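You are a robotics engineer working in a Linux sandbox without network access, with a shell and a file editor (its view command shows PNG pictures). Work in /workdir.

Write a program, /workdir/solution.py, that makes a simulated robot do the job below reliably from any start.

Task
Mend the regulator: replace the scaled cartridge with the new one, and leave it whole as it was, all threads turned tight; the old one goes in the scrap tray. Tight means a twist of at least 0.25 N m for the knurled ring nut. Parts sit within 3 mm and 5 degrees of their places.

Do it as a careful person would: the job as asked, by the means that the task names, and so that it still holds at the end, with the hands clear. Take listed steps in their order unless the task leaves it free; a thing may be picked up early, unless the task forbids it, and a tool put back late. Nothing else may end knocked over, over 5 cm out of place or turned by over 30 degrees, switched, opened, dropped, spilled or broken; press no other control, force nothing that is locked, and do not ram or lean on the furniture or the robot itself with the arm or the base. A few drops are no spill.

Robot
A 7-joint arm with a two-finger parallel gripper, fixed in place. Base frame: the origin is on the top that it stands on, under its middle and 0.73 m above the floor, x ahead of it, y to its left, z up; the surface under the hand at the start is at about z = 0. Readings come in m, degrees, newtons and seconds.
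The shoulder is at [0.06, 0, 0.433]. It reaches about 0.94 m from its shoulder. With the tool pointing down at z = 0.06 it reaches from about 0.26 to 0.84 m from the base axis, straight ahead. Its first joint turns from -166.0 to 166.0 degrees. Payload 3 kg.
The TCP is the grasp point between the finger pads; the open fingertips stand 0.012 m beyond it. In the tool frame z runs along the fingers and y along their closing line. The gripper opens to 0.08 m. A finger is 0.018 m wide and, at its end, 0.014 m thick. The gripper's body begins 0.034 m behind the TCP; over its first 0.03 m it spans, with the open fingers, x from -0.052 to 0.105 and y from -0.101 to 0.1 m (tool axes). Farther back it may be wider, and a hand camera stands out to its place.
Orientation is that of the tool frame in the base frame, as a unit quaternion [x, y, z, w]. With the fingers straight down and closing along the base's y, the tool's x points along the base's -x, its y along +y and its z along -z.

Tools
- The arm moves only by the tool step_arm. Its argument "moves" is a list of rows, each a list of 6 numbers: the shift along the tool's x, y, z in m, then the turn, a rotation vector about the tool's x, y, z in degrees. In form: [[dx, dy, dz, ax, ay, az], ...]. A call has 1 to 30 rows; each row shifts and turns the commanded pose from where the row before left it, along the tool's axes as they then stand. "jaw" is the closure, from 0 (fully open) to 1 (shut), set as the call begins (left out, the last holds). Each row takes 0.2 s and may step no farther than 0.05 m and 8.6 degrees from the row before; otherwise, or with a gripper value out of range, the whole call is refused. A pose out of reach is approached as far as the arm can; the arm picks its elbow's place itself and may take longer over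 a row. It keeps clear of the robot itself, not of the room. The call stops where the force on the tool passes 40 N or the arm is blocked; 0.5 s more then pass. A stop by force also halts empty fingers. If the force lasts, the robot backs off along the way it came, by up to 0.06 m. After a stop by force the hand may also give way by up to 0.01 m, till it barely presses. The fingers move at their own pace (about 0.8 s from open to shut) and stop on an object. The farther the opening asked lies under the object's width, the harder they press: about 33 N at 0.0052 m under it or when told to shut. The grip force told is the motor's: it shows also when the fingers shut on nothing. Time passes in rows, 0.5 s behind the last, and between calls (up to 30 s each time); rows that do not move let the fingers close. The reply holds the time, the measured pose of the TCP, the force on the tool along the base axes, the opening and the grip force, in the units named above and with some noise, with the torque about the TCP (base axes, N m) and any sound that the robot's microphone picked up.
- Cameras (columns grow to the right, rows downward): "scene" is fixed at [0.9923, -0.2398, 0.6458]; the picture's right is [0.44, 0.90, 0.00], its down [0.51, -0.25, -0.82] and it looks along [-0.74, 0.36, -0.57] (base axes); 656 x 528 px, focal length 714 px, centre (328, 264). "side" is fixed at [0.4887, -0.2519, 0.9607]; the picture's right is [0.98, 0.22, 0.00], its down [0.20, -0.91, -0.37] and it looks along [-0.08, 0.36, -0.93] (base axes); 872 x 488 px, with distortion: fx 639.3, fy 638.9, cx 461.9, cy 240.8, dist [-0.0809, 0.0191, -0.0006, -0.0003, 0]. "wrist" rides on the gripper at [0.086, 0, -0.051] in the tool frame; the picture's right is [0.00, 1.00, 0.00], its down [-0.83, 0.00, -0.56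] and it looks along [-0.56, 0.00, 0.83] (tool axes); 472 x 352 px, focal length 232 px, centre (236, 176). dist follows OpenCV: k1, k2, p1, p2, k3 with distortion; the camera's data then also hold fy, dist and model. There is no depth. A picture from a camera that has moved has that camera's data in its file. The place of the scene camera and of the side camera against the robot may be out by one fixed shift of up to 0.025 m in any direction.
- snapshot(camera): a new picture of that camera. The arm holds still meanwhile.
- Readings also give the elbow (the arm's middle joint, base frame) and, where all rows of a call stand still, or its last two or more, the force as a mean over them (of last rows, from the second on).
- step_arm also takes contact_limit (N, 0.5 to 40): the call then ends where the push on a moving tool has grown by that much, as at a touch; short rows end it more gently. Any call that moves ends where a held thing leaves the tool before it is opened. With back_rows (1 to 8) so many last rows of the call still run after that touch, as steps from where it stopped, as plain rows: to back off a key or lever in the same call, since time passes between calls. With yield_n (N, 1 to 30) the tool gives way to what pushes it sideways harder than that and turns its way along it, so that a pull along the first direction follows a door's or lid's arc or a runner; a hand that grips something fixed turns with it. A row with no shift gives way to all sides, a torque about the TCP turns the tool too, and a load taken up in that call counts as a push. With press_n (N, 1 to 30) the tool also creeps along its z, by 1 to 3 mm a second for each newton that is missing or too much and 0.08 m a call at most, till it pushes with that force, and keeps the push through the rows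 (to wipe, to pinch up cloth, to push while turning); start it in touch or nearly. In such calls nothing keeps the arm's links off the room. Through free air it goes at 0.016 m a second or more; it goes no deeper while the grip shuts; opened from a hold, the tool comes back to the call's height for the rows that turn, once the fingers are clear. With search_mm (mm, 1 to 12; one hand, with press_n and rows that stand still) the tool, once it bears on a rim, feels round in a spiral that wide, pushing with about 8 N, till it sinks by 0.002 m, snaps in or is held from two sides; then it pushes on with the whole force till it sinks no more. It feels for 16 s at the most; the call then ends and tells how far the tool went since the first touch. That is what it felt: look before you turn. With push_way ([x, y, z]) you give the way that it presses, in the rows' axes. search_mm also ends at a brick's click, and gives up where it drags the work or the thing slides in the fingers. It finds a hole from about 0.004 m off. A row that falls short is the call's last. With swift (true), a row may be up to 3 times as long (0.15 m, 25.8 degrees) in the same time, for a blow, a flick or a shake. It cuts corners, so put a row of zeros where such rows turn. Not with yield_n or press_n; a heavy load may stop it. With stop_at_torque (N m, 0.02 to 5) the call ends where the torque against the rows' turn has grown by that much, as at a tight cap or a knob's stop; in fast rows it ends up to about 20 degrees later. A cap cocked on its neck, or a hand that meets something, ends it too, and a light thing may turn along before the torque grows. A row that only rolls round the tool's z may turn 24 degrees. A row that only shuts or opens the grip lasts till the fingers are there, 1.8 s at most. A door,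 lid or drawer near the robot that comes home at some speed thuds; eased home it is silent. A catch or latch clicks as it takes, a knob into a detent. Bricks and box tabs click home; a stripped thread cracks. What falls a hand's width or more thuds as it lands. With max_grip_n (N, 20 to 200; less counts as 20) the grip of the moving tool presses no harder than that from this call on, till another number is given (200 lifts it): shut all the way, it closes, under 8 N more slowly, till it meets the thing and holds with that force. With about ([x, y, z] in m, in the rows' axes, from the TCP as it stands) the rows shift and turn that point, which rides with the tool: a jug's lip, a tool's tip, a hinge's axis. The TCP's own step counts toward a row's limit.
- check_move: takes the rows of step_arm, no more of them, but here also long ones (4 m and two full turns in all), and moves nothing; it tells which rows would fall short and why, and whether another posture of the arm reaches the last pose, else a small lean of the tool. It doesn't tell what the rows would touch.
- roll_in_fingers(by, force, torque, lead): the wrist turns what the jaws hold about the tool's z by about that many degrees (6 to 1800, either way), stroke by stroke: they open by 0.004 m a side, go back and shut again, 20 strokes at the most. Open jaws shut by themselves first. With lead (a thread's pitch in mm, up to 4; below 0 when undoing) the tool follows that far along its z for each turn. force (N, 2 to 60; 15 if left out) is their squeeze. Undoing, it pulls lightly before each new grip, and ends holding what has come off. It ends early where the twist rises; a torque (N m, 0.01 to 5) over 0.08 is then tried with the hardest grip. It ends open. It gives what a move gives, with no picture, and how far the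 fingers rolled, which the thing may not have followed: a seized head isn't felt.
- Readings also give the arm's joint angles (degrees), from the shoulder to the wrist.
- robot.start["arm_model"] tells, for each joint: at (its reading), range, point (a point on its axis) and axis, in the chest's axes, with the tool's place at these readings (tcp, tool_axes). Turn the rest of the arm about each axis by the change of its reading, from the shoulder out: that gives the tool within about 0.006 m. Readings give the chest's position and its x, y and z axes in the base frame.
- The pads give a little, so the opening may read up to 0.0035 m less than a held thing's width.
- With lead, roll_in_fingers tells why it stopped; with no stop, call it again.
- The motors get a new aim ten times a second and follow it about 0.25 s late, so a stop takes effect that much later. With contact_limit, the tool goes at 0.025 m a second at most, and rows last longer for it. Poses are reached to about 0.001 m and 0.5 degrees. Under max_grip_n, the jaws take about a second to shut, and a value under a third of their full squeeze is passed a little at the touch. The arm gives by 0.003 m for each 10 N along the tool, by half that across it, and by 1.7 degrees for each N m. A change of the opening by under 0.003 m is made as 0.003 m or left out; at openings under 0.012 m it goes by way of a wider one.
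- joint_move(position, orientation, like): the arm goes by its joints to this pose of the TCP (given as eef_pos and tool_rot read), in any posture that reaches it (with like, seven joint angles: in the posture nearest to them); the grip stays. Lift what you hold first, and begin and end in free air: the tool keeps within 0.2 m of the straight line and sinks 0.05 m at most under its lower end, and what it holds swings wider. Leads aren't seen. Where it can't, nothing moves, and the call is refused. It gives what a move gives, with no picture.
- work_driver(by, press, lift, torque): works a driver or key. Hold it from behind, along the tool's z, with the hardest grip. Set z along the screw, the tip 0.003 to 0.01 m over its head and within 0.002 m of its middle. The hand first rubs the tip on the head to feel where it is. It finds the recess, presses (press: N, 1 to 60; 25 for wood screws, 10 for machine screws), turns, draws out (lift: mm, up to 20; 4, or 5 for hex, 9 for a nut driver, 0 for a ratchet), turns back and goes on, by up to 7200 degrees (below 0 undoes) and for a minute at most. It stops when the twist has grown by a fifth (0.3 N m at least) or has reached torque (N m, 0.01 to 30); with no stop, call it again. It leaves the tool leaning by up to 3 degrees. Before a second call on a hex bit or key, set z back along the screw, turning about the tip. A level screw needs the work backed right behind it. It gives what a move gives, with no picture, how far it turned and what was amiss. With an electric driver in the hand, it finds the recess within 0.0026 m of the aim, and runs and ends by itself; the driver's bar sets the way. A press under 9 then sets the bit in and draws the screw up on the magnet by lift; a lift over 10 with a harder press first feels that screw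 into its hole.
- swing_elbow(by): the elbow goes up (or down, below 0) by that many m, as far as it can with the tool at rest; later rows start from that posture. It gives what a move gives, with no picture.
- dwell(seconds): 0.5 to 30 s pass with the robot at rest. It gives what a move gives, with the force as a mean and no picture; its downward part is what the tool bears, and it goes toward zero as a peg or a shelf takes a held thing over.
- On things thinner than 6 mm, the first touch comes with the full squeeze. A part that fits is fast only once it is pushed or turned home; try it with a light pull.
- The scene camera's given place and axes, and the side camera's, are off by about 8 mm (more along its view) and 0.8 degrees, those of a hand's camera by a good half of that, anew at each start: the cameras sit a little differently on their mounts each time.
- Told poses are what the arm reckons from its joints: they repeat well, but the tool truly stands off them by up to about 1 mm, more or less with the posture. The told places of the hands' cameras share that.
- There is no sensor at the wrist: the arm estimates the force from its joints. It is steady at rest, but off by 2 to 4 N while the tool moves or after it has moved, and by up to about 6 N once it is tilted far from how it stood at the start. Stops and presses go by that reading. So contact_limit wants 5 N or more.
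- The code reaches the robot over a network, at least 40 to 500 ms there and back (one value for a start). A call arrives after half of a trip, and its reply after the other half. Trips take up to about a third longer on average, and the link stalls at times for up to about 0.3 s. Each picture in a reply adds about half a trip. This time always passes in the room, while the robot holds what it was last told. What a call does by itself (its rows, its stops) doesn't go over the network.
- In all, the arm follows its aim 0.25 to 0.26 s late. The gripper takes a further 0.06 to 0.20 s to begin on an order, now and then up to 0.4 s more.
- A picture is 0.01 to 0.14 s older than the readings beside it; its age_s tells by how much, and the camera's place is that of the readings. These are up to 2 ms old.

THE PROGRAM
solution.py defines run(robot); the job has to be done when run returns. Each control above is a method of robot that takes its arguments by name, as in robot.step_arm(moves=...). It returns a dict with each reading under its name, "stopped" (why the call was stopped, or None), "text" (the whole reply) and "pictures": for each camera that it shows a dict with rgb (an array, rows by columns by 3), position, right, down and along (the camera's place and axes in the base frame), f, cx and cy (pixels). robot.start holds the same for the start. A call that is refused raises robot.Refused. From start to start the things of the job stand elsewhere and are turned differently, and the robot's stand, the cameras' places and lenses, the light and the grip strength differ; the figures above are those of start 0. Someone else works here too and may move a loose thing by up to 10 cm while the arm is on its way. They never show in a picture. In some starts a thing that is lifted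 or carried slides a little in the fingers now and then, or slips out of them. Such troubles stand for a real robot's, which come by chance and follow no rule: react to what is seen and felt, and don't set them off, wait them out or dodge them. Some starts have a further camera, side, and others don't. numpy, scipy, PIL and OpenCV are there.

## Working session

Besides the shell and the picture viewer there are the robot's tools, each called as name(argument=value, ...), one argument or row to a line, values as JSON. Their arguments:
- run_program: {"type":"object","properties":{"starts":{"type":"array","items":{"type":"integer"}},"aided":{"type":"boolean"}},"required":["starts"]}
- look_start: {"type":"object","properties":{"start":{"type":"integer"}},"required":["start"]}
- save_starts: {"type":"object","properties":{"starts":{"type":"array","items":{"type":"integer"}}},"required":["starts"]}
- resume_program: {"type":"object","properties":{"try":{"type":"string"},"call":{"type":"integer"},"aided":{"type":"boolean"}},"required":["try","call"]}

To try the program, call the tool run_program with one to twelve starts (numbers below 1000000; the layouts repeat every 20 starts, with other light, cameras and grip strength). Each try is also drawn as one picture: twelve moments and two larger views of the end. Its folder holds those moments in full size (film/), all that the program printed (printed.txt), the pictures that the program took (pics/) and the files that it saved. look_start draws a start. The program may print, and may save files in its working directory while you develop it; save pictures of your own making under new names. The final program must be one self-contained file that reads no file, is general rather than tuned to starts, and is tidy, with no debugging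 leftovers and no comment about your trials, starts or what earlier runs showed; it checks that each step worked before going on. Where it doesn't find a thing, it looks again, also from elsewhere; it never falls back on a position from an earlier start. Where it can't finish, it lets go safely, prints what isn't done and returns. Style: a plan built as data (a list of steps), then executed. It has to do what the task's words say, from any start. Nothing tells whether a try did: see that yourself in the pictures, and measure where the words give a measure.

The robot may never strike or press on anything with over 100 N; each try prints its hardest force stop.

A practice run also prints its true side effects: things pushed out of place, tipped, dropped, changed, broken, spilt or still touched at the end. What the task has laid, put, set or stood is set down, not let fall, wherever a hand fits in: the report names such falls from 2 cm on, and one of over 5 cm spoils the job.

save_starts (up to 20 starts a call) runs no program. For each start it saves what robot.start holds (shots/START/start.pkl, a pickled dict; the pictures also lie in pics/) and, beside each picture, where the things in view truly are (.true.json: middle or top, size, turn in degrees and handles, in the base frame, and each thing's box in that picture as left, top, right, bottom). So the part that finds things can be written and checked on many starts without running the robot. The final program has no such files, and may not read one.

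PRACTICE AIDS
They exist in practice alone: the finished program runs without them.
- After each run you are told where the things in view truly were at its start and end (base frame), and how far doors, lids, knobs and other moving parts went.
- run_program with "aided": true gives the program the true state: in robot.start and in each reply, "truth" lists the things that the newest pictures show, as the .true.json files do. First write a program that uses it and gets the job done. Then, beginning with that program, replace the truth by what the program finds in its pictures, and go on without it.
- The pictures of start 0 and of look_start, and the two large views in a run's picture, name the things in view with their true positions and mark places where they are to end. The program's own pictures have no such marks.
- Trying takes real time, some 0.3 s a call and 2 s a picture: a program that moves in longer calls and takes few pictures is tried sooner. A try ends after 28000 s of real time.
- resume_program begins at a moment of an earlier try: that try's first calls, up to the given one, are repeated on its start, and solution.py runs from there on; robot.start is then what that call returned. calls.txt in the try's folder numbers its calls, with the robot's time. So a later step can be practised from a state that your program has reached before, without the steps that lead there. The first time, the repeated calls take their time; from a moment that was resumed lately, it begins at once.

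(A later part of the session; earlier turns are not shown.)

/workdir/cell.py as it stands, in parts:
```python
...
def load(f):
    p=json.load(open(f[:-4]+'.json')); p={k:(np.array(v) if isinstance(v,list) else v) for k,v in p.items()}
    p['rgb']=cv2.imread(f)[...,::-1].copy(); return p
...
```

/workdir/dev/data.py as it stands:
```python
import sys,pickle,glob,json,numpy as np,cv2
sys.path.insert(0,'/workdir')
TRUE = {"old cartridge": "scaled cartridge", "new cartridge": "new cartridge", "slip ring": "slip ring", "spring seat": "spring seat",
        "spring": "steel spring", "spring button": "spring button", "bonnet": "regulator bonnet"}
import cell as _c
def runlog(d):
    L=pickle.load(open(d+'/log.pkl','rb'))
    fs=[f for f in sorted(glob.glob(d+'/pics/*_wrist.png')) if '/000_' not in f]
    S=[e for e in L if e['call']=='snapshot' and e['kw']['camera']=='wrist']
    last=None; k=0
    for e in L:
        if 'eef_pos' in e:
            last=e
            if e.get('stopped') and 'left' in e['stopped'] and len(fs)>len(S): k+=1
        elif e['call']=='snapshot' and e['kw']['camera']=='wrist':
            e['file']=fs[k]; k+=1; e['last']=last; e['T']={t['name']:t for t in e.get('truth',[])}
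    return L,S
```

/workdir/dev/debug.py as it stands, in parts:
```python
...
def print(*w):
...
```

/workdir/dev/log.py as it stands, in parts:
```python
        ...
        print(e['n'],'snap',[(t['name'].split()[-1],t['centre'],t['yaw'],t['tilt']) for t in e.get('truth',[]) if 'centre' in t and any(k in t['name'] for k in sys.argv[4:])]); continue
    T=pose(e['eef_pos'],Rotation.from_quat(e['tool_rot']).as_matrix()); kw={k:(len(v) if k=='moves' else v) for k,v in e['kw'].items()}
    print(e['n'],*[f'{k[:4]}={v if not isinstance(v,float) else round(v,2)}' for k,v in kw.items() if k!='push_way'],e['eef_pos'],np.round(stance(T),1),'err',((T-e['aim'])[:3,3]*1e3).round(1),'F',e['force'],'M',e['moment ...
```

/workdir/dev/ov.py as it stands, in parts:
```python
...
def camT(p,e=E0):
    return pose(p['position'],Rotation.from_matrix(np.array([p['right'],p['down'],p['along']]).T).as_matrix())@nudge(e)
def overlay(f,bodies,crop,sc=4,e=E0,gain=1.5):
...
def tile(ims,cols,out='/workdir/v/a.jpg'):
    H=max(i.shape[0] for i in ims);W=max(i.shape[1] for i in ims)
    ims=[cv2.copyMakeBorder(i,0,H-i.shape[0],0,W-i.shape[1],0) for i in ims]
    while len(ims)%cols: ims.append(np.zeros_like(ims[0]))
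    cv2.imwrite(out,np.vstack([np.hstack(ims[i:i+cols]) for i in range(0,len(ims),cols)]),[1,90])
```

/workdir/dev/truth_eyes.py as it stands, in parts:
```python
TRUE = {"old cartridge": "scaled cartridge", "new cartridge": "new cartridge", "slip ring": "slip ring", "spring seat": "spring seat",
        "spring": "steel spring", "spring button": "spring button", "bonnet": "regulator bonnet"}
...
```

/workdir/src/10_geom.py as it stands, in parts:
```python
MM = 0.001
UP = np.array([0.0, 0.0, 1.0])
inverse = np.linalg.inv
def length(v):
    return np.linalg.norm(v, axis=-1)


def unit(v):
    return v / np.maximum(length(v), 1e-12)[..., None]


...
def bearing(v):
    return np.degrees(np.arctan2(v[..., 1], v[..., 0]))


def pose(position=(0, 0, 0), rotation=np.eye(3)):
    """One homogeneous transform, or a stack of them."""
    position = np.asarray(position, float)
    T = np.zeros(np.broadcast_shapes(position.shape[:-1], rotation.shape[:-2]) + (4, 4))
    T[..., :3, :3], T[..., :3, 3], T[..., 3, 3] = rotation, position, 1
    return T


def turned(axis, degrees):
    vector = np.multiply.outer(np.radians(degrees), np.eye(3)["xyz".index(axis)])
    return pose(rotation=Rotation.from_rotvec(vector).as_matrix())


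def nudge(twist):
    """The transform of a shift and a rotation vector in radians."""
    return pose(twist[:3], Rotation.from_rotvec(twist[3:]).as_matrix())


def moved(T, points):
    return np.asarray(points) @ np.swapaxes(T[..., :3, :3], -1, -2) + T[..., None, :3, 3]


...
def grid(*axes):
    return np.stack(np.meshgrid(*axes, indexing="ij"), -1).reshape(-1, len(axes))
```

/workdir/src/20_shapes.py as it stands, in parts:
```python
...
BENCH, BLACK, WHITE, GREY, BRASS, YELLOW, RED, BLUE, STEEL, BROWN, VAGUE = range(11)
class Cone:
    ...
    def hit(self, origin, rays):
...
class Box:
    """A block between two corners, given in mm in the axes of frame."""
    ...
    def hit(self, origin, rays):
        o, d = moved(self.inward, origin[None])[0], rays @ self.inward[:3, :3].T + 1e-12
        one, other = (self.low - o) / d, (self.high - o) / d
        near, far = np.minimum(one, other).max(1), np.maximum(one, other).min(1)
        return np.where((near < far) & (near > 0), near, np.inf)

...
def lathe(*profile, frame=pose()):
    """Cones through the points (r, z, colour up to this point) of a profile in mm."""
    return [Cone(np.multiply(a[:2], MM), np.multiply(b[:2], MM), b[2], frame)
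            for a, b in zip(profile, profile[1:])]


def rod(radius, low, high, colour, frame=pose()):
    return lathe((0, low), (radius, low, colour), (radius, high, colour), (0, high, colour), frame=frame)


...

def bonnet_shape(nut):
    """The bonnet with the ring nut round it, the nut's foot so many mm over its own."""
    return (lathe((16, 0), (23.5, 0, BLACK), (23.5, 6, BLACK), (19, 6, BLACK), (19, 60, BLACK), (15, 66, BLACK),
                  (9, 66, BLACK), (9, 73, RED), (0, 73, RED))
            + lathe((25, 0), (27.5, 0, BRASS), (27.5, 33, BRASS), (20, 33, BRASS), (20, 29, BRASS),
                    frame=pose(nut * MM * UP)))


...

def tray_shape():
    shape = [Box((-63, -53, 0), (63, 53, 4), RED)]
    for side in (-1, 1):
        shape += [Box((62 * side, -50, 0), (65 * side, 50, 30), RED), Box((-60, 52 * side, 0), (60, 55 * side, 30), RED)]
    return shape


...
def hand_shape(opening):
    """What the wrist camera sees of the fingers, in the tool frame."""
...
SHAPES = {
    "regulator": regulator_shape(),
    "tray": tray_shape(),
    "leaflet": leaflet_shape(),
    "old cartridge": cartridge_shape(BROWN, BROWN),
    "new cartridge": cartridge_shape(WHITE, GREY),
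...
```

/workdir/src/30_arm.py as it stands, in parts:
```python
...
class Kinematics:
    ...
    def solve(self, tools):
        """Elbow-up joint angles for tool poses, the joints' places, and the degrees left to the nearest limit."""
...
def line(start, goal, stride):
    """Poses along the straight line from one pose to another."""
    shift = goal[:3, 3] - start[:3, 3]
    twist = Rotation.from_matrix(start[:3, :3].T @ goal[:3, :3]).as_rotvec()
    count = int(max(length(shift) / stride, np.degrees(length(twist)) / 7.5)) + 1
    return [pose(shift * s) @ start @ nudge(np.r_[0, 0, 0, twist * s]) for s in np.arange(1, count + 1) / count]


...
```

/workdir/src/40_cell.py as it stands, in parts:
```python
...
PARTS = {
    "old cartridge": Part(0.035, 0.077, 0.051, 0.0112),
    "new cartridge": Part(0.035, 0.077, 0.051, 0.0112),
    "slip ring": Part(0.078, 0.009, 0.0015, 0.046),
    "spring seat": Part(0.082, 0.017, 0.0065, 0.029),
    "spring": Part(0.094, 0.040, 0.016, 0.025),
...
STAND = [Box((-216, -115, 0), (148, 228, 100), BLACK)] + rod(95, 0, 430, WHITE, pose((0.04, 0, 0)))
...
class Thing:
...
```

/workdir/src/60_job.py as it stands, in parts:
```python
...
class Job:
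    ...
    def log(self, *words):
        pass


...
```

```bash
cd /workdir
cat > src/50_eyes.py <<'EOF'
# ---------------------------------------------------------------- pictures

WRIST_CAMERA = pose((0.086, 0, -0.051), np.array([[0, 1, 0], [-0.826, 0, -0.564], [-0.564, 0, 0.826]]).T)

# Per colour, relative to the bench: log brightness, log red/green, log blue/green, log roughness.
COLOUR_MEAN = np.array([
    [0, 0, 0, 0], [-1.3, 0, 0.2, 0], [0.1, -0.05, 0.2, 0], [-0.3, -0.05, 0.2, 0], [-0.5, 0.2, -1.0, 0], [-0.2, 0.1, -1.2, 0],
    [-0.8, 1.4, 0.2, 0], [-1.0, -0.7, 0.8, 0], [-0.5, -0.05, 0.15, 0], [-0.7, 0.25, -0.5, 0], [-0.7, 0, 0, 0]])


class Picture:
    def __init__(self, data, mount):
        self.rgb = data["rgb"].astype(np.float32)
        axes = Rotation.from_matrix(np.array([data["right"], data["down"], data["along"]]).T).as_matrix()
        self.told, self.mount = pose(data["position"], axes), mount
        self.focal = np.array([data["f"], data.get("fy", data["f"])])
        self.centre = np.array([data["cx"], data["cy"]]) - 0.5
        self.distortion = np.array(data.get("dist", np.zeros(5)), float)
        self.size = np.array(self.rgb.shape[1::-1])
        self.hand = []

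    @property
    def camera(self):
        return self.told @ self.mount

    def project(self, points):
        p = moved(inverse(self.camera), points)
        xy = p[..., :2] / np.maximum(p[..., 2:], 0.005)
        if self.distortion.any():
            k1, k2, p1, p2, k3 = self.distortion
            r2 = np.minimum((xy * xy).sum(-1, keepdims=True), 1.5)
            xy = xy * (1 + r2 * (k1 + r2 * (k2 + r2 * k3)) + 2 * (xy @ (p2, p1))[..., None]) + r2 * (p2, p1)
        return xy * self.focal + self.centre

    def rays(self, pixels):
        xy = (pixels - self.centre) / self.focal
        if self.distortion.any() and len(xy):
            xy = cv2.undistortPoints(xy[:, None], np.eye(3), self.distortion)[:, 0]
        return unit(np.c_[xy, np.ones(len(xy))]) @ self.camera[:3, :3].T

    def contains(self, pixels, border=0):
        return ((pixels >= border) & (pixels <= self.size - 1 - border)).all(-1)

    def pixels_round(self, thing, border, count):
        """About so many pixels in a grid that covers a thing, and the grid's shape."""
        corners = self.project(moved(thing.pose, thing.corners))
        low, high = np.maximum(corners.min(0) - border, 0), np.minimum(corners.max(0) + border, self.size - 1)
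        stride = max(np.sqrt(np.prod(np.maximum(high - low, 0)) / count), 1)
        columns, rows = (np.arange(a, b, stride) for a, b in zip(low, high))
        return grid(columns, rows), (len(columns), len(rows))

    def render(self, pixels, things):
        """For each pixel: the distance to what it shows, that thing's index (-1: none) and its colour."""
        origin, rays = self.camera[:3, 3], self.rays(pixels)
        depth, owner, colour = np.full(len(rays), np.inf), np.full(len(rays), -1), np.full(len(rays), BENCH)
        for index, thing in enumerate(things + self.hand):
            inward = inverse(thing.pose)
            o, d = moved(inward, origin[None])[0], rays @ inward[:3, :3].T
            for solid in thing.shape:
                middle = solid.corners.mean(0) - o
                reach = middle @ middle - np.sum(np.ptp(solid.corners, axis=0) ** 2) / 4
                near = np.flatnonzero(d @ middle > np.sqrt(reach)) if reach > 0 else np.arange(len(d))
                if len(near):
                    t = solid.hit(o, d[near])
                    nearer = t < depth[near]
                    near = near[nearer]
                    depth[near], owner[near], colour[near] = t[nearer], index, solid.colour
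        return depth, owner, colour

    def outline(self, thing, others):
        """Where a thing's colours end in this picture: pixels, outward normals, points and both colours."""
        def label(pixels):
            depth, owner, colour = self.render(pixels, [thing] + others)
            return np.where(owner == 0, colour, colour + 100), depth

        pixels, shape = self.pixels_round(thing, 3, 2500)
        labels, depth = label(pixels)
        index = np.arange(len(pixels)).reshape(shape)
        pairs = np.c_[np.r_[index[1:].ravel(), index[:, 1:].ravel()], np.r_[index[:-1].ravel(), index[:, :-1].ravel()]]
        pairs = pairs[labels[pairs[:, 0]] != labels[pairs[:, 1]]]
        inner, outer = np.where((depth[pairs[:, 0]] < depth[pairs[:, 1]])[:, None], pairs, pairs[:, ::-1]).T
        a, b = labels[inner], labels[outer]
        keep = (a < VAGUE) & (b % 100 != VAGUE) & (a != b % 100)
        a, b, inside, outside, depth = a[keep], b[keep], pixels[inner[keep]], pixels[outer[keep]], depth[inner[keep]]
        for _ in range(4):
            middle = (inside + outside) / 2
            same = (label(middle)[0] == a)[:, None]
            inside, outside = np.where(same, middle, inside), np.where(same, outside, middle)
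        edge = (inside + outside) / 2
        circle = turned("z", np.arange(0, 360, 22.5))[:, :2, 0]
        round_it = label((edge[:, None] + 1.5 * circle).reshape(-1, 2))[0].reshape(-1, len(circle))
        own, other = round_it == a[:, None], round_it == b[:, None]
        normals = (other * 1.0 - own) @ circle
        keep = (own | other).all(1) & (length(normals) > 8.5) & self.contains(edge, 3)
        points = self.camera[:3, 3] + self.rays(edge[keep]) * depth[keep, None]
        return edge[keep], unit(normals[keep]), points, a[keep], b[keep] % 100

    def sample(self, image, pixels):
        pixels = pixels.astype(np.float32)
        return cv2.remap(image, pixels[..., 0], pixels[..., 1], cv2.INTER_LINEAR, borderMode=cv2.BORDER_REPLICATE)

    def edges(self, thing, others, reach):
        """Points on a thing's outline, their normals, and how far out the picture's edge lies (NaN: none)."""
        pixels, normals, points, inner, outer = self.outline(thing, others)
        if not len(pixels):
            return points, normals, np.zeros(0)
        steps = np.arange(-reach - 1.5, reach + 1.51, 0.5)
        across = pixels[:, None] + steps[:, None] * normals[:, None]
        along = normals[:, None, ::-1] * (1, -1)
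        profile = np.mean([self.sample(self.rgb, across + k * along) for k in (-1, 0, 1)], 0)
        shades = np.exp(COLOUR_MEAN[:, :1] + COLOUR_MEAN[:, 1:3] @ [[1, 0, 0], [0, 0, 1]])
        change = np.log(shades[outer]) - np.log(shades[inner])
        rise = profile[:, 4:] - profile[:, :-4]
        level = (profile[:, 4:] + profile[:, :-4]) / 2 + 12
        strength = np.einsum("nsc,nc->ns", rise / level, unit(change))
        slope = length(rise)
        steps = steps[2:-2]
        peaks = (slope[:, 1:-1] >= slope[:, :-2]) & (slope[:, 1:-1] > slope[:, 2:])
        merit = np.where(peaks, strength[:, 1:-1] * np.exp(-0.5 * (steps[1:-1] / reach) ** 2), 0)
        rows, best = np.arange(len(pixels)), merit.argmax(1) + 1
        before, at, after = (slope[rows, best + k] for k in (-1, 0, 1))
        offset = steps[best] + 0.25 * (before - after) / np.minimum(before - 2 * at + after, -1e-6)
        return points, normals, np.where(merit.max(1) > 0.12, offset, np.nan)

    def sensitivity(self, points, normals, frame):
        """How far edge points shift along their normals, in pixels, for each unit twist in a frame."""
        base, small = self.project(points), 1e-5
        shifted = [self.project(moved(frame @ nudge(twist) @ inverse(frame), points)) for twist in small * np.eye(6)]
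        return np.einsum("knc,nc->nk", np.array(shifted) - base, normals) / small


def robust_solve(J, offsets, spread, drift, scale):
    """The change that explains most offsets. The unknowns have the prior spread and have changed by drift so far."""
    A, change = J * spread, np.zeros(len(spread))
    prior = -drift / np.maximum(spread, 1e-12)
    for width in (3 * scale, 2 * scale, scale, scale, scale):
        weight = 0.25 / scale ** 2 / (1 + ((offsets - A @ change) / width) ** 2) ** 2
        change = np.linalg.solve(A.T @ (A * weight[:, None]) + np.eye(len(spread)), A.T @ (weight * offsets) + prior)
    return change * spread


def fit(pictures, thing, others, spread, reaches=(5, 3, 2, 1.5), mount_spread=np.zeros(6)):
    """Moves a thing, and the camera's mount if it has a spread, till its outline lies on the pictures' edges.

    The spreads are along and about the thing's middle, in the base's axes. Gives the share of the outline that fits."""
    spread, drift, share = np.r_[spread, mount_spread], np.zeros(12), 0.0
    for reach in reaches:
        frame = pose(moved(thing.pose, thing.corners).mean(0))
        J, offsets = [], []
        for picture in pictures:
            points, normals, offset = picture.edges(thing, others, reach)
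            J.append(np.c_[picture.sensitivity(points, normals, frame), -picture.sensitivity(points, normals, picture.camera)])
            offsets.append(offset)
        J, offsets = np.vstack(J), np.concatenate(offsets)
        found = np.isfinite(offsets)
        if found.sum() < 12:
            return 0.0
        change = robust_solve(J[found], offsets[found], spread, drift, 0.3 + 0.2 * reach)
        drift += change
        thing.pose = frame @ nudge(change[:6]) @ inverse(frame) @ thing.pose
        for picture in pictures:
            picture.mount = picture.mount @ nudge(change[6:])
        share = np.sum(np.abs(offsets[found] - J[found] @ change) < 1) / len(offsets)
    return share


EOF
cat >> dev/ov.py <<'EOF'
exec(open('/workdir/dev/data.py').read())
np.set_printoptions(suppress=True,linewidth=200)
def pic(e,mount=pose()):
    p=Picture(cell.load(e['file']),mount); l=e['last']
    p.tool=pose(l['eef_pos'],Rotation.from_quat(l['tool_rot']).as_matrix())
    p.hand=[Thing('hand',p.tool,shape=hand_shape(l['opening']))]
    return p
def show(p,thing,others,reach=2,size=420,gain=None):
    px,nr,_,a,b=p.outline(thing,others); _,_,off=p.edges(thing,others,reach)
    c=p.project(moved(thing.pose,thing.corners)); 
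    if len(px): c=px
    lo=np.maximum(c.min(0)-8,0).astype(int); hi=np.minimum(c.max(0)+8,p.size).astype(int)
    if (hi-lo).min()<4: return np.zeros((10,10,3),np.uint8)
    im=p.rgb[lo[1]:hi[1],lo[0]:hi[0],::-1]; sc=size/max(hi-lo); im=im*(gain or 230/np.percentile(im,98))
    im=cv2.resize(np.clip(im,0,255).astype(np.uint8),None,fx=sc,fy=sc,interpolation=cv2.INTER_CUBIC)
    for q,n,o in zip(px,nr,off):
        P=lambda x:tuple(np.round(((x-lo+.5)*sc-.5)*16).astype(int))
        if np.isfinite(o): cv2.line(im,P(q),P(q+n*o),(255,0,255),1,8,4)
        cv2.circle(im,P(q),10,(255,255,0) if np.isfinite(o) else (0,0,255),-1,8,4)
    return im
EOF
cat > /tmp/t.py <<'EOF'
exec(open('/workdir/dev/ov.py').read())
import time
M={}
for d in sorted(glob.glob('/workdir/runs/02[12]*')):
    L,S=runlog(d); S=[e for e in S if e['step'][0]=='survey']; P=[pic(e) for e in S]
    G=S[0]['things']['regulator'][0]
    th=Thing('regulator',G.copy(),shape=SHAPES['regulator']+bonnet_shape(-23,87) if 0 else None)
    import copy
    sh=[]
    for s in SHAPES['bonnet']:
        s=copy.copy(s); s.inward=s.inward@pose((0,0,-.087)); s.corners=s.corners+(0,0,.087); sh.append(s)
    th.shape=SHAPES['regulator']+sh
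    t=time.time()
    sh=fit(P,th,[],np.r_[.005,.005,.001,0,0,.03],(10,7,5,3,2,1.5,1.5),np.r_[.004,.004,.004,.01,.01,.01])
    m=P[0].mount; res=np.concatenate([p.edges(th,[],1.5)[2] for p in P])
    print(d[-8:],len(P),'share %.2f'%sh,'dG',((th.place-G[:3,3])*1e3).round(2),round(float(bearing(th.pose[:3,0])-bearing(G[:3,0])),2),'mount',(m[:3,3]*1e3).round(1),(Rotation.from_matrix(m[:3,:3]).as_rotvec()*1e3).round(1),'res %.2f %.2f'%(np.nanmedian(res),np.nanmedian(np.abs(res))),len(res),'%.1fs'%(time.time()-t),P[0].distortion.any(),P[0].size,P[0].focal)
    M[d]=(m,th.pose)
    if d.endswith('start2'): tile([show(p,th,[],size=500) for p in P[1:]],3)
pickle.dump(M,open('/workdir/v/mounts.pkl','wb'))
EOF
python3 /tmp/t.py
```

```text
1_start0 7 share 0.60 dG [-0.09  0.14  0.36] -0.02 mount [-1.6  1.3 -3.6] [12.2  1.8  6. ] res 0.08 0.60 1251 1.3s False [472 352] [231.6 231.6]
2_start1 7 share 0.64 dG [-0.3  -0.47  0.62] 0.15 mount [ 2.3 -0.1 -0.3] [ 0.4 -2.5 -3.3] res 0.10 0.60 1237 1.3s False [472 352] [231.6 231.6]
_start10 7 share 0.56 dG [ 2.2   0.05 -0.08] -0.41 mount [-3.5 -1.1  9.8] [ 3.  -1.8  1.5] res 0.16 0.57 1247 1.2s False [472 352] [231.6 231.6]
2_start2 7 share 0.56 dG [ 1.07 -0.78  0.74] 0.57 mount [-5.5  2.4 11.6] [  3.1 -11.4  -6.8] res 0.18 0.70 1262 1.3s False [472 352] [231.6 231.6]
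2_start3 7 share 0.57 dG [ 0.64 -0.5   0.74] 0.45 mount [-3.4 -0.7 -2.8] [6.6 2.6 1.1] res 0.10 0.52 1237 1.2s False [472 352] [231.6 231.6]
2_start4 7 share 0.63 dG [ 0.95 -0.62 -0.55] -0.22 mount [ 4.   2.8 -1.9] [-1.8  2.2 -3.6] res 0.23 0.55 1248 1.3s False [472 352] [231.6 231.6]
2_start5 5 share 0.67 dG [ 0.34 -0.7   0.41] -0.11 mount [-4.2  1.6 11.9] [-4.7  2.   0.6] res 0.13 0.49 874 1.0s False [472 352] [231.6 231.6]
2_start6 7 share 0.56 dG [-1.44  1.82  0.22] -0.08 mount [2.5 2.4 1.6] [-3.9 -2.3 -1.5] res 0.13 0.58 1234 1.4s False [472 352] [231.6 231.6]
2_start7 7 share 0.60 dG [-0.69 -0.21  0.73] 0.23 mount [-0.1 -1.5 -1.3] [ 2.1  4.7 -3.7] res 0.12 0.58 1258 1.4s False [472 352] [231.6 231.6]
2_start8 7 share 0.61 dG [-1.12  0.25  0.18] 0.23 mount [ 0.7 -2.2  5.6] [-1.2  8.7 -7.5] res 0.19 0.58 1235 1.5s False [472 352] [231.6 231.6]
2_start9 7 share 0.59 dG [ 0.12 -0.26  0.48] -0.73 mount [-0.9  0.3 -3.2] [-0.4  5.2  3.6] res 0.11 0.63 1241 1.4s False [472 352] [231.6 231.6]
```

View /workdir/v/a.jpg

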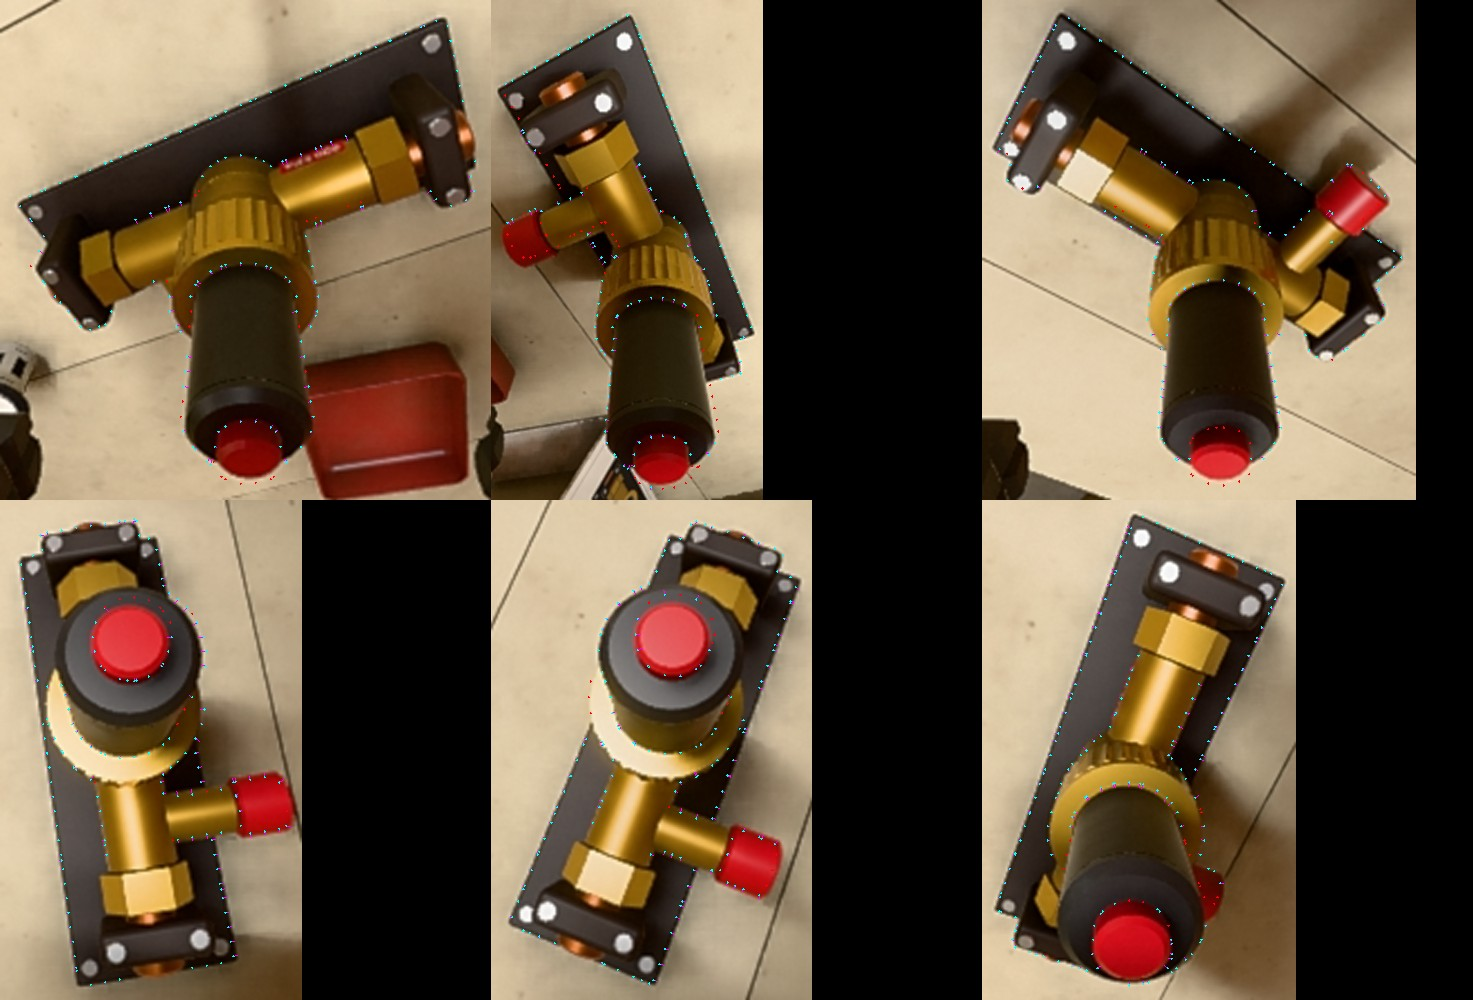

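```bash
cd /workdir && cat > dev/shapefit.py <<'EOF'
exec(open('/workdir/dev/ov.py').read())
import re
def shift_of(p,th,others,px,nr,a):
    lo,hi=np.full(len(px),-2.5),np.full(len(px),2.5)
    def same(s):
        _,o,c=p.render(px+s[:,None]*nr,[th]+others); return (o==0)&(c==a)
    ok=same(lo)&~same(hi)
    for _ in range(8):
        m=(lo+hi)/2; s=same(m); lo=np.where(s,m,lo); hi=np.where(s,hi,m)
    return np.where(ok,(lo+hi)/2,np.nan)
def shapefit(template,obs,iters=3,reach=2.5,spread=np.r_[.0007,.0007,.0005,.003,.003,.004],prior=1.5):
    """template: python expr with {name=value} first use, {name} later; obs: list of (picture, pose, others)"""
    names=[];val=[]
    for n,v in re.findall(r'\{(\w+)=([-\d.]+)\}',template): names.append(n); val.append(float(v))
    val=np.array(val); v0=val.copy(); tpl=re.sub(r'\{(\w+)=[-\d.]+\}',r'{\1}',template)
    make=lambda v:eval(tpl.format(**{n:'(%f)'%x for n,x in zip(names,v)}),globals())
    T=[o[1].copy() for o in obs]; drift=np.zeros((len(obs),6)); n=len(val); bias=0
    for it in range(iters):
        base=make(val); pert=[make(val+0.3*np.eye(n)[k]) for k in range(n)]; D=[]
        for i,(p,_,others) in enumerate(obs):
            th=Thing('x',T[i],shape=base); px,nr,X,a,b=p.outline(th,others)
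            if len(px)<15: continue
            off=p.edges(th,others,reach if it<iters-1 else 1.5)[2]; s0=shift_of(p,th,others,px,nr,a)
            Js=np.array([(shift_of(p,Thing('x',T[i],shape=s),others,px,nr,a)-s0)/.3 for s in pert]).T
            fr=pose(moved(th.pose,th.corners).mean(0)); Jp=p.sensitivity(X,nr,fr)*spread
            ok=np.isfinite(off)&np.isfinite(Js).all(1); D.append((i,fr,Js[ok],Jp[ok],off[ok],len(px)))
        dv=np.zeros(n); dp={d[0]:np.zeros(6) for d in D}
        for w0 in (2,1.2,.8,.8,.8):
            H=np.eye(n)/prior**2*20; g=(v0-val)/prior**2*20; keep=[]
            for i,fr,Js,Jp,off,_ in D:
                w=1/(1+((off-Js@dv-Jp@dp[i])/w0)**2)**2
                A=np.linalg.inv(Jp.T@(Jp*w[:,None])+np.eye(6)); B=Js.T@(Jp*w[:,None]); c=Jp.T@(w*off)-drift[i]
                H+=Js.T@(Js*w[:,None])-B@A@B.T; g+=Js.T@(w*off)-B@A@c; keep.append((i,A,B,c))
            dv=np.linalg.solve(H,g)
            for i,A,B,c in keep: dp[i]=A@(c-B.T@dv)
        res=np.concatenate([off-Js@dv-Jp@dp[i] for i,fr,Js,Jp,off,_ in D])
        for i,fr,*_ in D: drift[i]+=dp[i]; T[i]=fr@nudge(dp[i]*spread)@inverse(fr)@T[i]
        val=val+dv
        print(len(D),'pics, found %.2f'%(len(res)/sum(d[-1] for d in D)),'mad %.3f'%np.median(np.abs(res)),' '.join('%s=%.1f'%x for x in zip(names,val)) if it==iters-1 else '',flush=True)
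    print('   pose drift mm/mrad rms',(np.sqrt((drift**2).mean(0))*spread*1e3).round(2),'mean',(drift.mean(0)*spread*1e3).round(2))
    return make(val),T
EOF
cat > /tmp/t.py <<'EOF'
exec(open('/workdir/dev/shapefit.py').read())
M=pickle.load(open('/workdir/v/mounts.pkl','rb')); obs=[]
for d in list(M)[int(sys.argv[1])::2]:
    L,S=runlog(d); G=S[0]['things']['regulator'][0]
    obs+=[(pic(e,M[d][0]),G,[]) for e in S if e['step'][0]=='survey'][1:]
tpl='''([Box((-{px=113},-{py=38},0),({px},{py},{pz=4}),BLACK)]
 + rod({pr=14.5},-62,62,BRASS,pose((0,0,{az=30}*MM))@turned("y",90))
 + rod({br=9.5},0,{b1=46},BRASS,pose(({bx=42}*MM,0,{az}*MM))@turned("x",-90)) + rod({cr=12},{b1},{b2=66},RED,pose(({bx}*MM,0,{az}*MM))@turned("x",-90))
 + lathe((0,{nz=12}),({nr=21},{nz},BRASS),({nr},55,BRASS),(25,55,BRASS),(25,72,BRASS))
 + sum([rod(20,58*s,80*s,VAGUE,pose((0,0,{az}*MM))@turned("y",90))+rod(12,79*s,104*s,VAGUE,pose((0,0,{az}*MM))@turned("y",90))+[Box((84*s,-{ky=23},4),({kx=98}*s,{ky},{kz=49}),BLACK)] for s in (-1,1)],[])
 + lathe(({r0=19},87),({r1=19},{z1=147},BLACK),({r2=15},{z2=152},BLACK),({r3=9},{z2},BLACK),({r3},{z3=158},RED),({r3}-1,{z3}+1,RED),(0,{z3}+1,RED))
 + lathe((25,64),({rn=27.5},64,BRASS),({rn},{zn=97},BRASS),({ri=19.6},{zn},BRASS),({ri},90,VAGUE)))'''
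sh,T=shapefit(tpl,obs,4,3)
EOF
time (python3 /tmp/t.py 0 > /tmp/a & python3 /tmp/t.py 1 > /tmp/b; wait); cat /tmp/a /tmp/b
```

```text
34 pics, found 0.93 mad 0.253 
34 pics, found 0.96 mad 0.234 
34 pics, found 0.96 mad 0.232 
34 pics, found 0.93 mad 0.216 px=113.4 py=39.1 pz=4.0 pr=15.6 az=32.9 br=10.7 b1=45.7 bx=41.8 cr=13.1 b2=66.6 nz=12.0 nr=21.6 ky=22.8 kx=97.2 kz=48.8 r0=18.4 r1=18.2 z1=147.7 r2=14.8 z2=151.4 r3=8.9 z3=157.2 rn=27.2 zn=96.1 ri=19.2
   pose drift mm/mrad rms [0.93 0.64 0.35 1.92 1.99 3.5 ] mean [ 0.39 -0.06  0.08  0.56 -0.11  1.12]
30 pics, found 0.90 mad 0.291 
30 pics, found 0.96 mad 0.239 
30 pics, found 0.96 mad 0.223 
30 pics, found 0.94 mad 0.213 px=113.3 py=39.1 pz=4.1 pr=15.5 az=32.8 br=10.7 b1=45.8 bx=41.5 cr=13.0 b2=66.9 nz=12.0 nr=21.5 ky=22.8 kx=97.3 kz=48.8 r0=18.4 r1=18.1 z1=147.6 r2=14.8 z2=151.4 r3=8.9 z3=157.3 rn=27.2 zn=96.0 ri=19.1
   pose drift mm/mrad rms [1.02 1.05 0.41 2.42 1.83 5.34] mean [-0.09  0.3   0.1   0.63  0.08  4.43]
real	1m36.484s
user	3m1.184s
sys	0m0.216s
```

```bash
cd /workdir && python3 - <<'EOF'
s=open('src/20_shapes.py').read()
i=s.index('def bonnet_shape'); j=s.index('def tray_shape')
s=s[:i]+'''def bonnet_shape(nut, foot=0):
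    """The bonnet with the ring nut round it, the nut's foot so many mm over its own."""
    return (lathe((16, 0), (23.5, 0, BLACK), (23.5, 5, BLACK), (18.4, 5, BLACK), (18.2, 60.6, BLACK), (14.8, 64.4, BLACK),
                  (8.9, 64.4, BLACK), (8.9, 70.3, RED), (7.9, 71.3, RED), (0, 71.3, RED), frame=pose(foot * MM * UP))
            + lathe((25, 0), (27.2, 0, BRASS), (27.2, 32, BRASS), (19.1, 32, BRASS), (19.1, 28, VAGUE),
                    frame=pose((foot + nut) * MM * UP)))


def regulator_shape():
    pipe, branch = pose((0, 0, 0.0329)) @ turned("y", 90), pose((0.0417, 0, 0.0329)) @ turned("x", -90)
    shape = [Box((-113.3, -39.1, 0), (113.3, 39.1, 4), BLACK)]
    shape += rod(15.5, -62, 62, BRASS, pipe) + rod(10.7, 0, 45.7, BRASS, branch) + rod(13, 45.7, 66.7, RED, branch)
    shape += lathe((0, 12), (21.5, 12, BRASS), (21.5, 55, BRASS), (24, 55, BRASS), (24, 72, BRASS), (15, 72, BRASS),
                   (15, 35, VAGUE), (0, 35, VAGUE))
    for side in (-1, 1):
        shape += rod(20, 58 * side, 80 * side, VAGUE, pipe) + rod(12, 79 * side, 104 * side, VAGUE, pipe)
        shape += [Box((84 * side, -22.8, 4), (97.2 * side, 22.8, 48.8), BLACK)]
    return shape


'''+s[j:]
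open('src/20_shapes.py','w').write(s)
EOF
cat > dev/cal.py <<'EOF'
exec(open('/workdir/dev/ov.py').read())
M={}
for d in sorted(glob.glob('/workdir/runs/'+sys.argv[1])):
    L,S=runlog(d); S=[e for e in S if e['step'][0]=='survey']; P=[pic(e) for e in S]
    G=S[0]['things']['regulator'][0]
    th=Thing('regulator',G.copy(),shape=SHAPES['regulator']+bonnet_shape(-23,87))
    sh=fit(P,th,[],np.r_[.005,.005,.001,0,0,.03],(10,7,5,3,2,1.5,1.5),np.r_[.004,.004,.005,.01,.01,.01])
    m=P[0].mount; res=np.concatenate([p.edges(th,[],1.5)[2] for p in P])
    print(d[-8:],len(P),'share %.2f'%sh,'dG',((th.place-G[:3,3])*1e3).round(2),round(float(bearing(th.pose[:3,0])-bearing(G[:3,0])),2),'mount',(m[:3,3]*1e3).round(1),(Rotation.from_matrix(m[:3,:3]).as_rotvec()*1e3).round(1),'res %.2f %.2f'%(np.nanmedian(res),np.nanmedian(np.abs(res))))
    M[d]=(m,th.pose); o=[]
    for p in P:
        t=Thing('r',th.pose.copy(),shape=th.shape); fit([p],t,[],np.r_[.002,.002,.002,0,0,.01],(3,2,1.5)); o.append(str(((t.place-th.place)*1e3).round(1)).replace('  ',' '))
    print('      ',*o)
pickle.dump(M,open('/workdir/v/mounts.pkl','wb'))
EOF
python3 dev/cal.py '02[12]*'
```

```text
1_start0 7 share 0.90 dG [-0.24  0.29  1.33] 0.13 mount [-1.4  0.6 -4.7] [10.4  2.6  5.7] res -0.02 0.27
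       [0.4 0. 0.8] [-0.  0.6 -0.5] [ 0.4 -0.  0.1] [0. 0.1 0.2] [-0.2 -0.1 -0.1] [-0.3 0.1 -0.1] [-0. -0.1 0.2]
2_start1 7 share 0.92 dG [-0.38 -0.18  0.37] -0.01 mount [ 2.4 -0.2 -1.8] [ 1.1 -1.3  3.1] res 0.03 0.24
       [-0.4 -0.1 1.1] [-0.2 0.3 -0.5] [-0. -0. -0.1] [-0.3 0.1 0.4] [0.2 0. 0.2] [ 0.3 -0.1 0.1] [-0.4 -0.1 0.4]
_start10 7 share 0.87 dG [1.73 0.08 0.87] -0.15 mount [-3.6  0.1  9.1] [6.9 1.5 1.2] res 0.05 0.27
       [-0.7 -0.1 0.9] [-0.5 0.4 -0.4] [ 0.1 0.1 -0.1] [-0. -0.  0.1] [ 0.2 -0.1 0.1] [ 0.1 -0. -0.1] [-0.1 -0.1 0.1]
2_start2 7 share 0.90 dG [ 0.87 -0.43  0.91] 0.09 mount [-4.3  1.2 11.3] [  0.7 -15.1   3.9] res 0.04 0.21
       [-0.6 0.1 1.5] [-0.1 0.4 -0.4] [ 0.1 0.1 -0.2] [ 0. -0.1 0.1] [ 0.  0. -0.1] [-0.  0.  0.2] [-0.1 -0.1 0.2]
2_start3 7 share 0.90 dG [ 1.19 -0.25  1.11] 0.11 mount [-2.7 -1.2 -4.3] [ 5.7 -1.2  7.4] res 0.07 0.25
       [-0.8 -0.3 1.5] [-0.  0.6 -0.6] [ 0.1 -0. -0.2] [-0.1 -0.1 0.1] [ 0. -0.  0.4] [-0.1 0.  0.2] [-0.1 0.  0.2]
2_start4 7 share 0.89 dG [ 1.01 -0.42  1.07] -0.06 mount [ 4.2  2.6 -3.2] [-2.5  1.9  0.9] res -0.01 0.23
       [-0.3 0.3 0.2] [ 0.3 0.1 -0.6] [ 0. -0. 0.] [ 0. -0.1 -0.1] [-0.1 0.2 0.4] [0. 0.1 0.2] [ 0. -0.1 -0.2]
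2_start5 5 share 0.88 dG [0.29 0.15 1.3 ] -0.07 mount [-4.3  1.2  9. ] [-6.2  2.7 -3.3] res 0.01 0.19
       [ 0.2 -0.2 -0.3] [0.1 0.1 0.4] [-0.1 -0.  0.1] [0.1 0.1 0.3] [-0.  0. -0.1]
2_start6 7 share 0.88 dG [-1.68  1.81  0.16] -0.23 mount [2.9 1.3 1.3] [-5.2 -2.3  4.5] res 0.02 0.24
       [-0.1 -0.2 0.7] [-0.2 0.1 -0.3] [0.3 0.3 0.3] [-0.  0.2 0.4] [-0. -0.2 -0.5] [-0.4 -0.2 -0.4] [ 0.2 -0.1 0.1]
2_start7 7 share 0.89 dG [-0.85  0.02  0.96] 0.01 mount [ 0.9 -3.1 -2. ] [-1.8  1.7  1.6] res -0.02 0.27
       [-0.5 -0.2 0.4] [ 0.3 0.5 -0.4] [ 0.2 -0. -0. ] [ 0. -0.1 -0.1] [-0.1 -0.1 0.3] [-0.  0.  0.1] [-0.2 0.1 0.3]
2_start8 7 share 0.93 dG [-0.72  0.36  0.82] 0.11 mount [ 1.5 -2.2  4.7] [-1.1  6.   1.1] res 0.07 0.20
       [-0.5 0.  0.6] [ 0.2 0.1 -0.1] [-0.1 -0.1 -0. ] [ 0.1 -0.  0.2] [-0. -0.  0.2] [0.1 0.1 0. ] [-0. 0. -0.]
2_start9 7 share 0.89 dG [-0.04 -0.2   0.41] -0.16 mount [-0.4  0.6 -3.4] [1.3 4.2 5.3] res 0.07 0.26
       [-1. 0. 2.] [ 0.1 0.2 -0.3] [ 0.1 -0.  0. ] [-0. -0.3 0.2] [-0.2 0.1 0.3] [-0.1 0.2 0.1] [ 0. -0.2 0. ]
```

```bash
cd /workdir && cat > /tmp/t.py <<'EOF'
exec(open('/workdir/dev/ov.py').read())
M=pickle.load(open('/workdir/v/mounts.pkl','rb'))
for d in M:
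    L,S=runlog(d); G=S[0]['things']['regulator'][0]; A=[];b=[];f=[]
    for e in L:
        if e['step'][0] in('unscrew','tighten') and 'eef_pos' in e and abs(e['opening']-.0545)<.003:
            T=pose(e['eef_pos'],Rotation.from_quat(e['tool_rot']).as_matrix()); A.append(T[:2,1]); b.append(T[:2,1]@(T[:2,3]-G[:2,3])); f.append(T[:3,1]@e['force'])
    x=np.linalg.lstsq(np.array(A),np.array(b),rcond=None)[0]; y=np.linalg.lstsq(np.array(A),np.array(f),rcond=None)[0]
    print(d[-8:],'touch',(x*1e3).round(2),'force',y.round(1),'vision',((M[d][1]-G)[:3,3]*1e3).round(2))
EOF
python3 /tmp/t.py
```

```text
1_start0 touch [0.01 0.05] force [-0.4 -1.2] vision [-0.24  0.29  1.33]
2_start1 touch [-0.31 -0.9 ] force [ 0.2 -5.3] vision [-0.38 -0.18  0.37]
_start10 touch [0.47 0.08] force [ 2.3 -2. ] vision [1.73 0.08 0.87]
2_start2 touch [-0.05 -0.02] force [1.3 0.7] vision [ 0.87 -0.43  0.91]
2_start3 touch [0.27 0.06] force [-0.4  0.1] vision [ 1.19 -0.25  1.11]
2_start4 touch [ 0.62 -0.45] force [ 3.9 -0. ] vision [ 1.01 -0.42  1.07]
2_start5 touch [0.09 0.06] force [ 1.7 -2.1] vision [0.29 0.15 1.3 ]
2_start6 touch [-0.74  0.45] force [3.1 1.5] vision [-1.68  1.81  0.16]
2_start7 touch [ 0.04 -0.37] force [-0.7 -2.4] vision [-0.85  0.02  0.96]
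2_start8 touch [0.31 0.66] force [1.9 5.7] vision [-0.72  0.36  0.82]
2_start9 touch [-0.11  0.19] force [ 1.5 -0.8] vision [-0.04 -0.2   0.41]
```

```bash
cd /workdir && python3 - <<'EOF'
s=open('src/20_shapes.py').read()
for a,b in (("(18.2, 60.6, BLACK), (14.8, 64.4, BLACK)","(18.2, 61.5, BLACK), (14.8, 65.3, BLACK)"),("(8.9, 64.4, BLACK), (8.9, 70.3, RED), (7.9, 71.3, RED), (0, 71.3, RED)","(8.9, 65.3, BLACK), (8.9, 71.2, RED), (7.9, 72.2, RED), (0, 72.2, RED)"),
 ("(27.2, 32, BRASS), (19.1, 32, BRASS)","(27.2, 33, BRASS), (19.1, 33, BRASS)"),("0.0329","0.0338"),("39.1, 4)","39.1, 5)"),("48.8","49.7"),("(0, 12), (21.5, 12","(0, 13), (21.5, 13")):
    assert a in s,a; s=s.replace(a,b)
open('src/20_shapes.py','w').write(s)
EOF
python3 dev/cal.py '02[12]*' | grep share | cut -c1-60
cat >> dev/ov.py <<'EOF'
def world(e,G):
    """things of a logged snapshot, from truth where seen"""
    W={}; G0=e['things']['regulator'][0]; dG=pose((G-G0)[:3,3]*(1,1,0)); l=e['last']; tool=pose(l['eef_pos'],Rotation.from_quat(l['tool_rot']).as_matrix())
    for n,(T,where) in e['things'].items():
        T=tool@T if where=='hand' else T; t=e['T'].get(TRUE.get(n)); 
        if t and t['tilt']<3: T=dG@pose(np.array(t['centre'])-(0,0,PARTS[n].height/2))@turned('z',t['yaw']) if where=='hand' else dG@pose((*t['centre'][:2],T[2,3]))@turned('z',t['yaw'])
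        elif t: continue
        elif n!='stand': T=dG@T
        W[n]=Thing(n,T,where,STAND if n=='stand' else None)
        if n=='bonnet' and 'knurled ring nut' in e['T']: W[n].shape=bonnet_shape(round((e['T']['knurled ring nut']['foot_top_z'][0]-T[2,3])*1e3))
    W['regulator'].pose=G
    return W
def observations(name,pat='02[12]*',near=.2,skip=1):
    M=pickle.load(open('/workdir/v/mounts.pkl','rb')); obs=[]
    for d in M:
        L,S=runlog(d)
        for e in S:
            if e['step'][0]=='survey' and name in PARTS and name!='new cartridge': continue
            W=world(e,M[d][1])
            if name not in W or (name in TRUE and TRUE[name] not in e['T']): continue
            c=np.array(json.load(open(e['file'][:-4]+'.json'))['position'])
            if length(c-W[name].place)<near: obs.append((e,M[d][0],W))
    return obs[::skip]
EOF
cat > /tmp/t.py <<'EOF'
exec(open('/workdir/dev/ov.py').read())
ims=[]
for n in ('new cartridge','old cartridge','slip ring','spring seat','spring','spring button'):
    obs=observations(n,near=.16); rs=np.random.RandomState(1); k=0
    for i in rs.permutation(len(obs)):
        e,m,W=obs[i]; p=pic(e,m); oth=[t for t in W.values() if t.name!=n]
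        if len(p.outline(W[n],oth)[0])>60 and k<6: ims.append(show(p,W[n],oth,size=250)); k+=1
tile(ims,6)
EOF
python3 /tmp/t.py
```

```text
1_start0 7 share 0.90 dG [-0.22  0.27  0.62] 0.09 mount [-1.
2_start1 7 share 0.92 dG [-0.33 -0.16 -0.33] -0.0 mount [ 2.
_start10 7 share 0.88 dG [1.72 0.06 0.04] -0.15 mount [-3.6 
2_start2 7 share 0.91 dG [ 0.87 -0.44  0.18] 0.09 mount [-4.
2_start3 7 share 0.91 dG [ 1.18 -0.27  0.32] 0.12 mount [-2.
2_start4 7 share 0.89 dG [ 1.02 -0.45  0.32] -0.09 mount [ 4
2_start5 5 share 0.88 dG [0.29 0.18 0.53] -0.15 mount [-4.3 
2_start6 7 share 0.87 dG [-1.68  1.81 -0.54] -0.24 mount [2.
2_start7 7 share 0.90 dG [-0.84  0.01  0.22] -0.02 mount [ 0
2_start8 7 share 0.93 dG [-0.69  0.37 -0.03] 0.08 mount [ 1.
2_start9 7 share 0.89 dG [-0.04 -0.19 -0.28] -0.18 mount [-0
```

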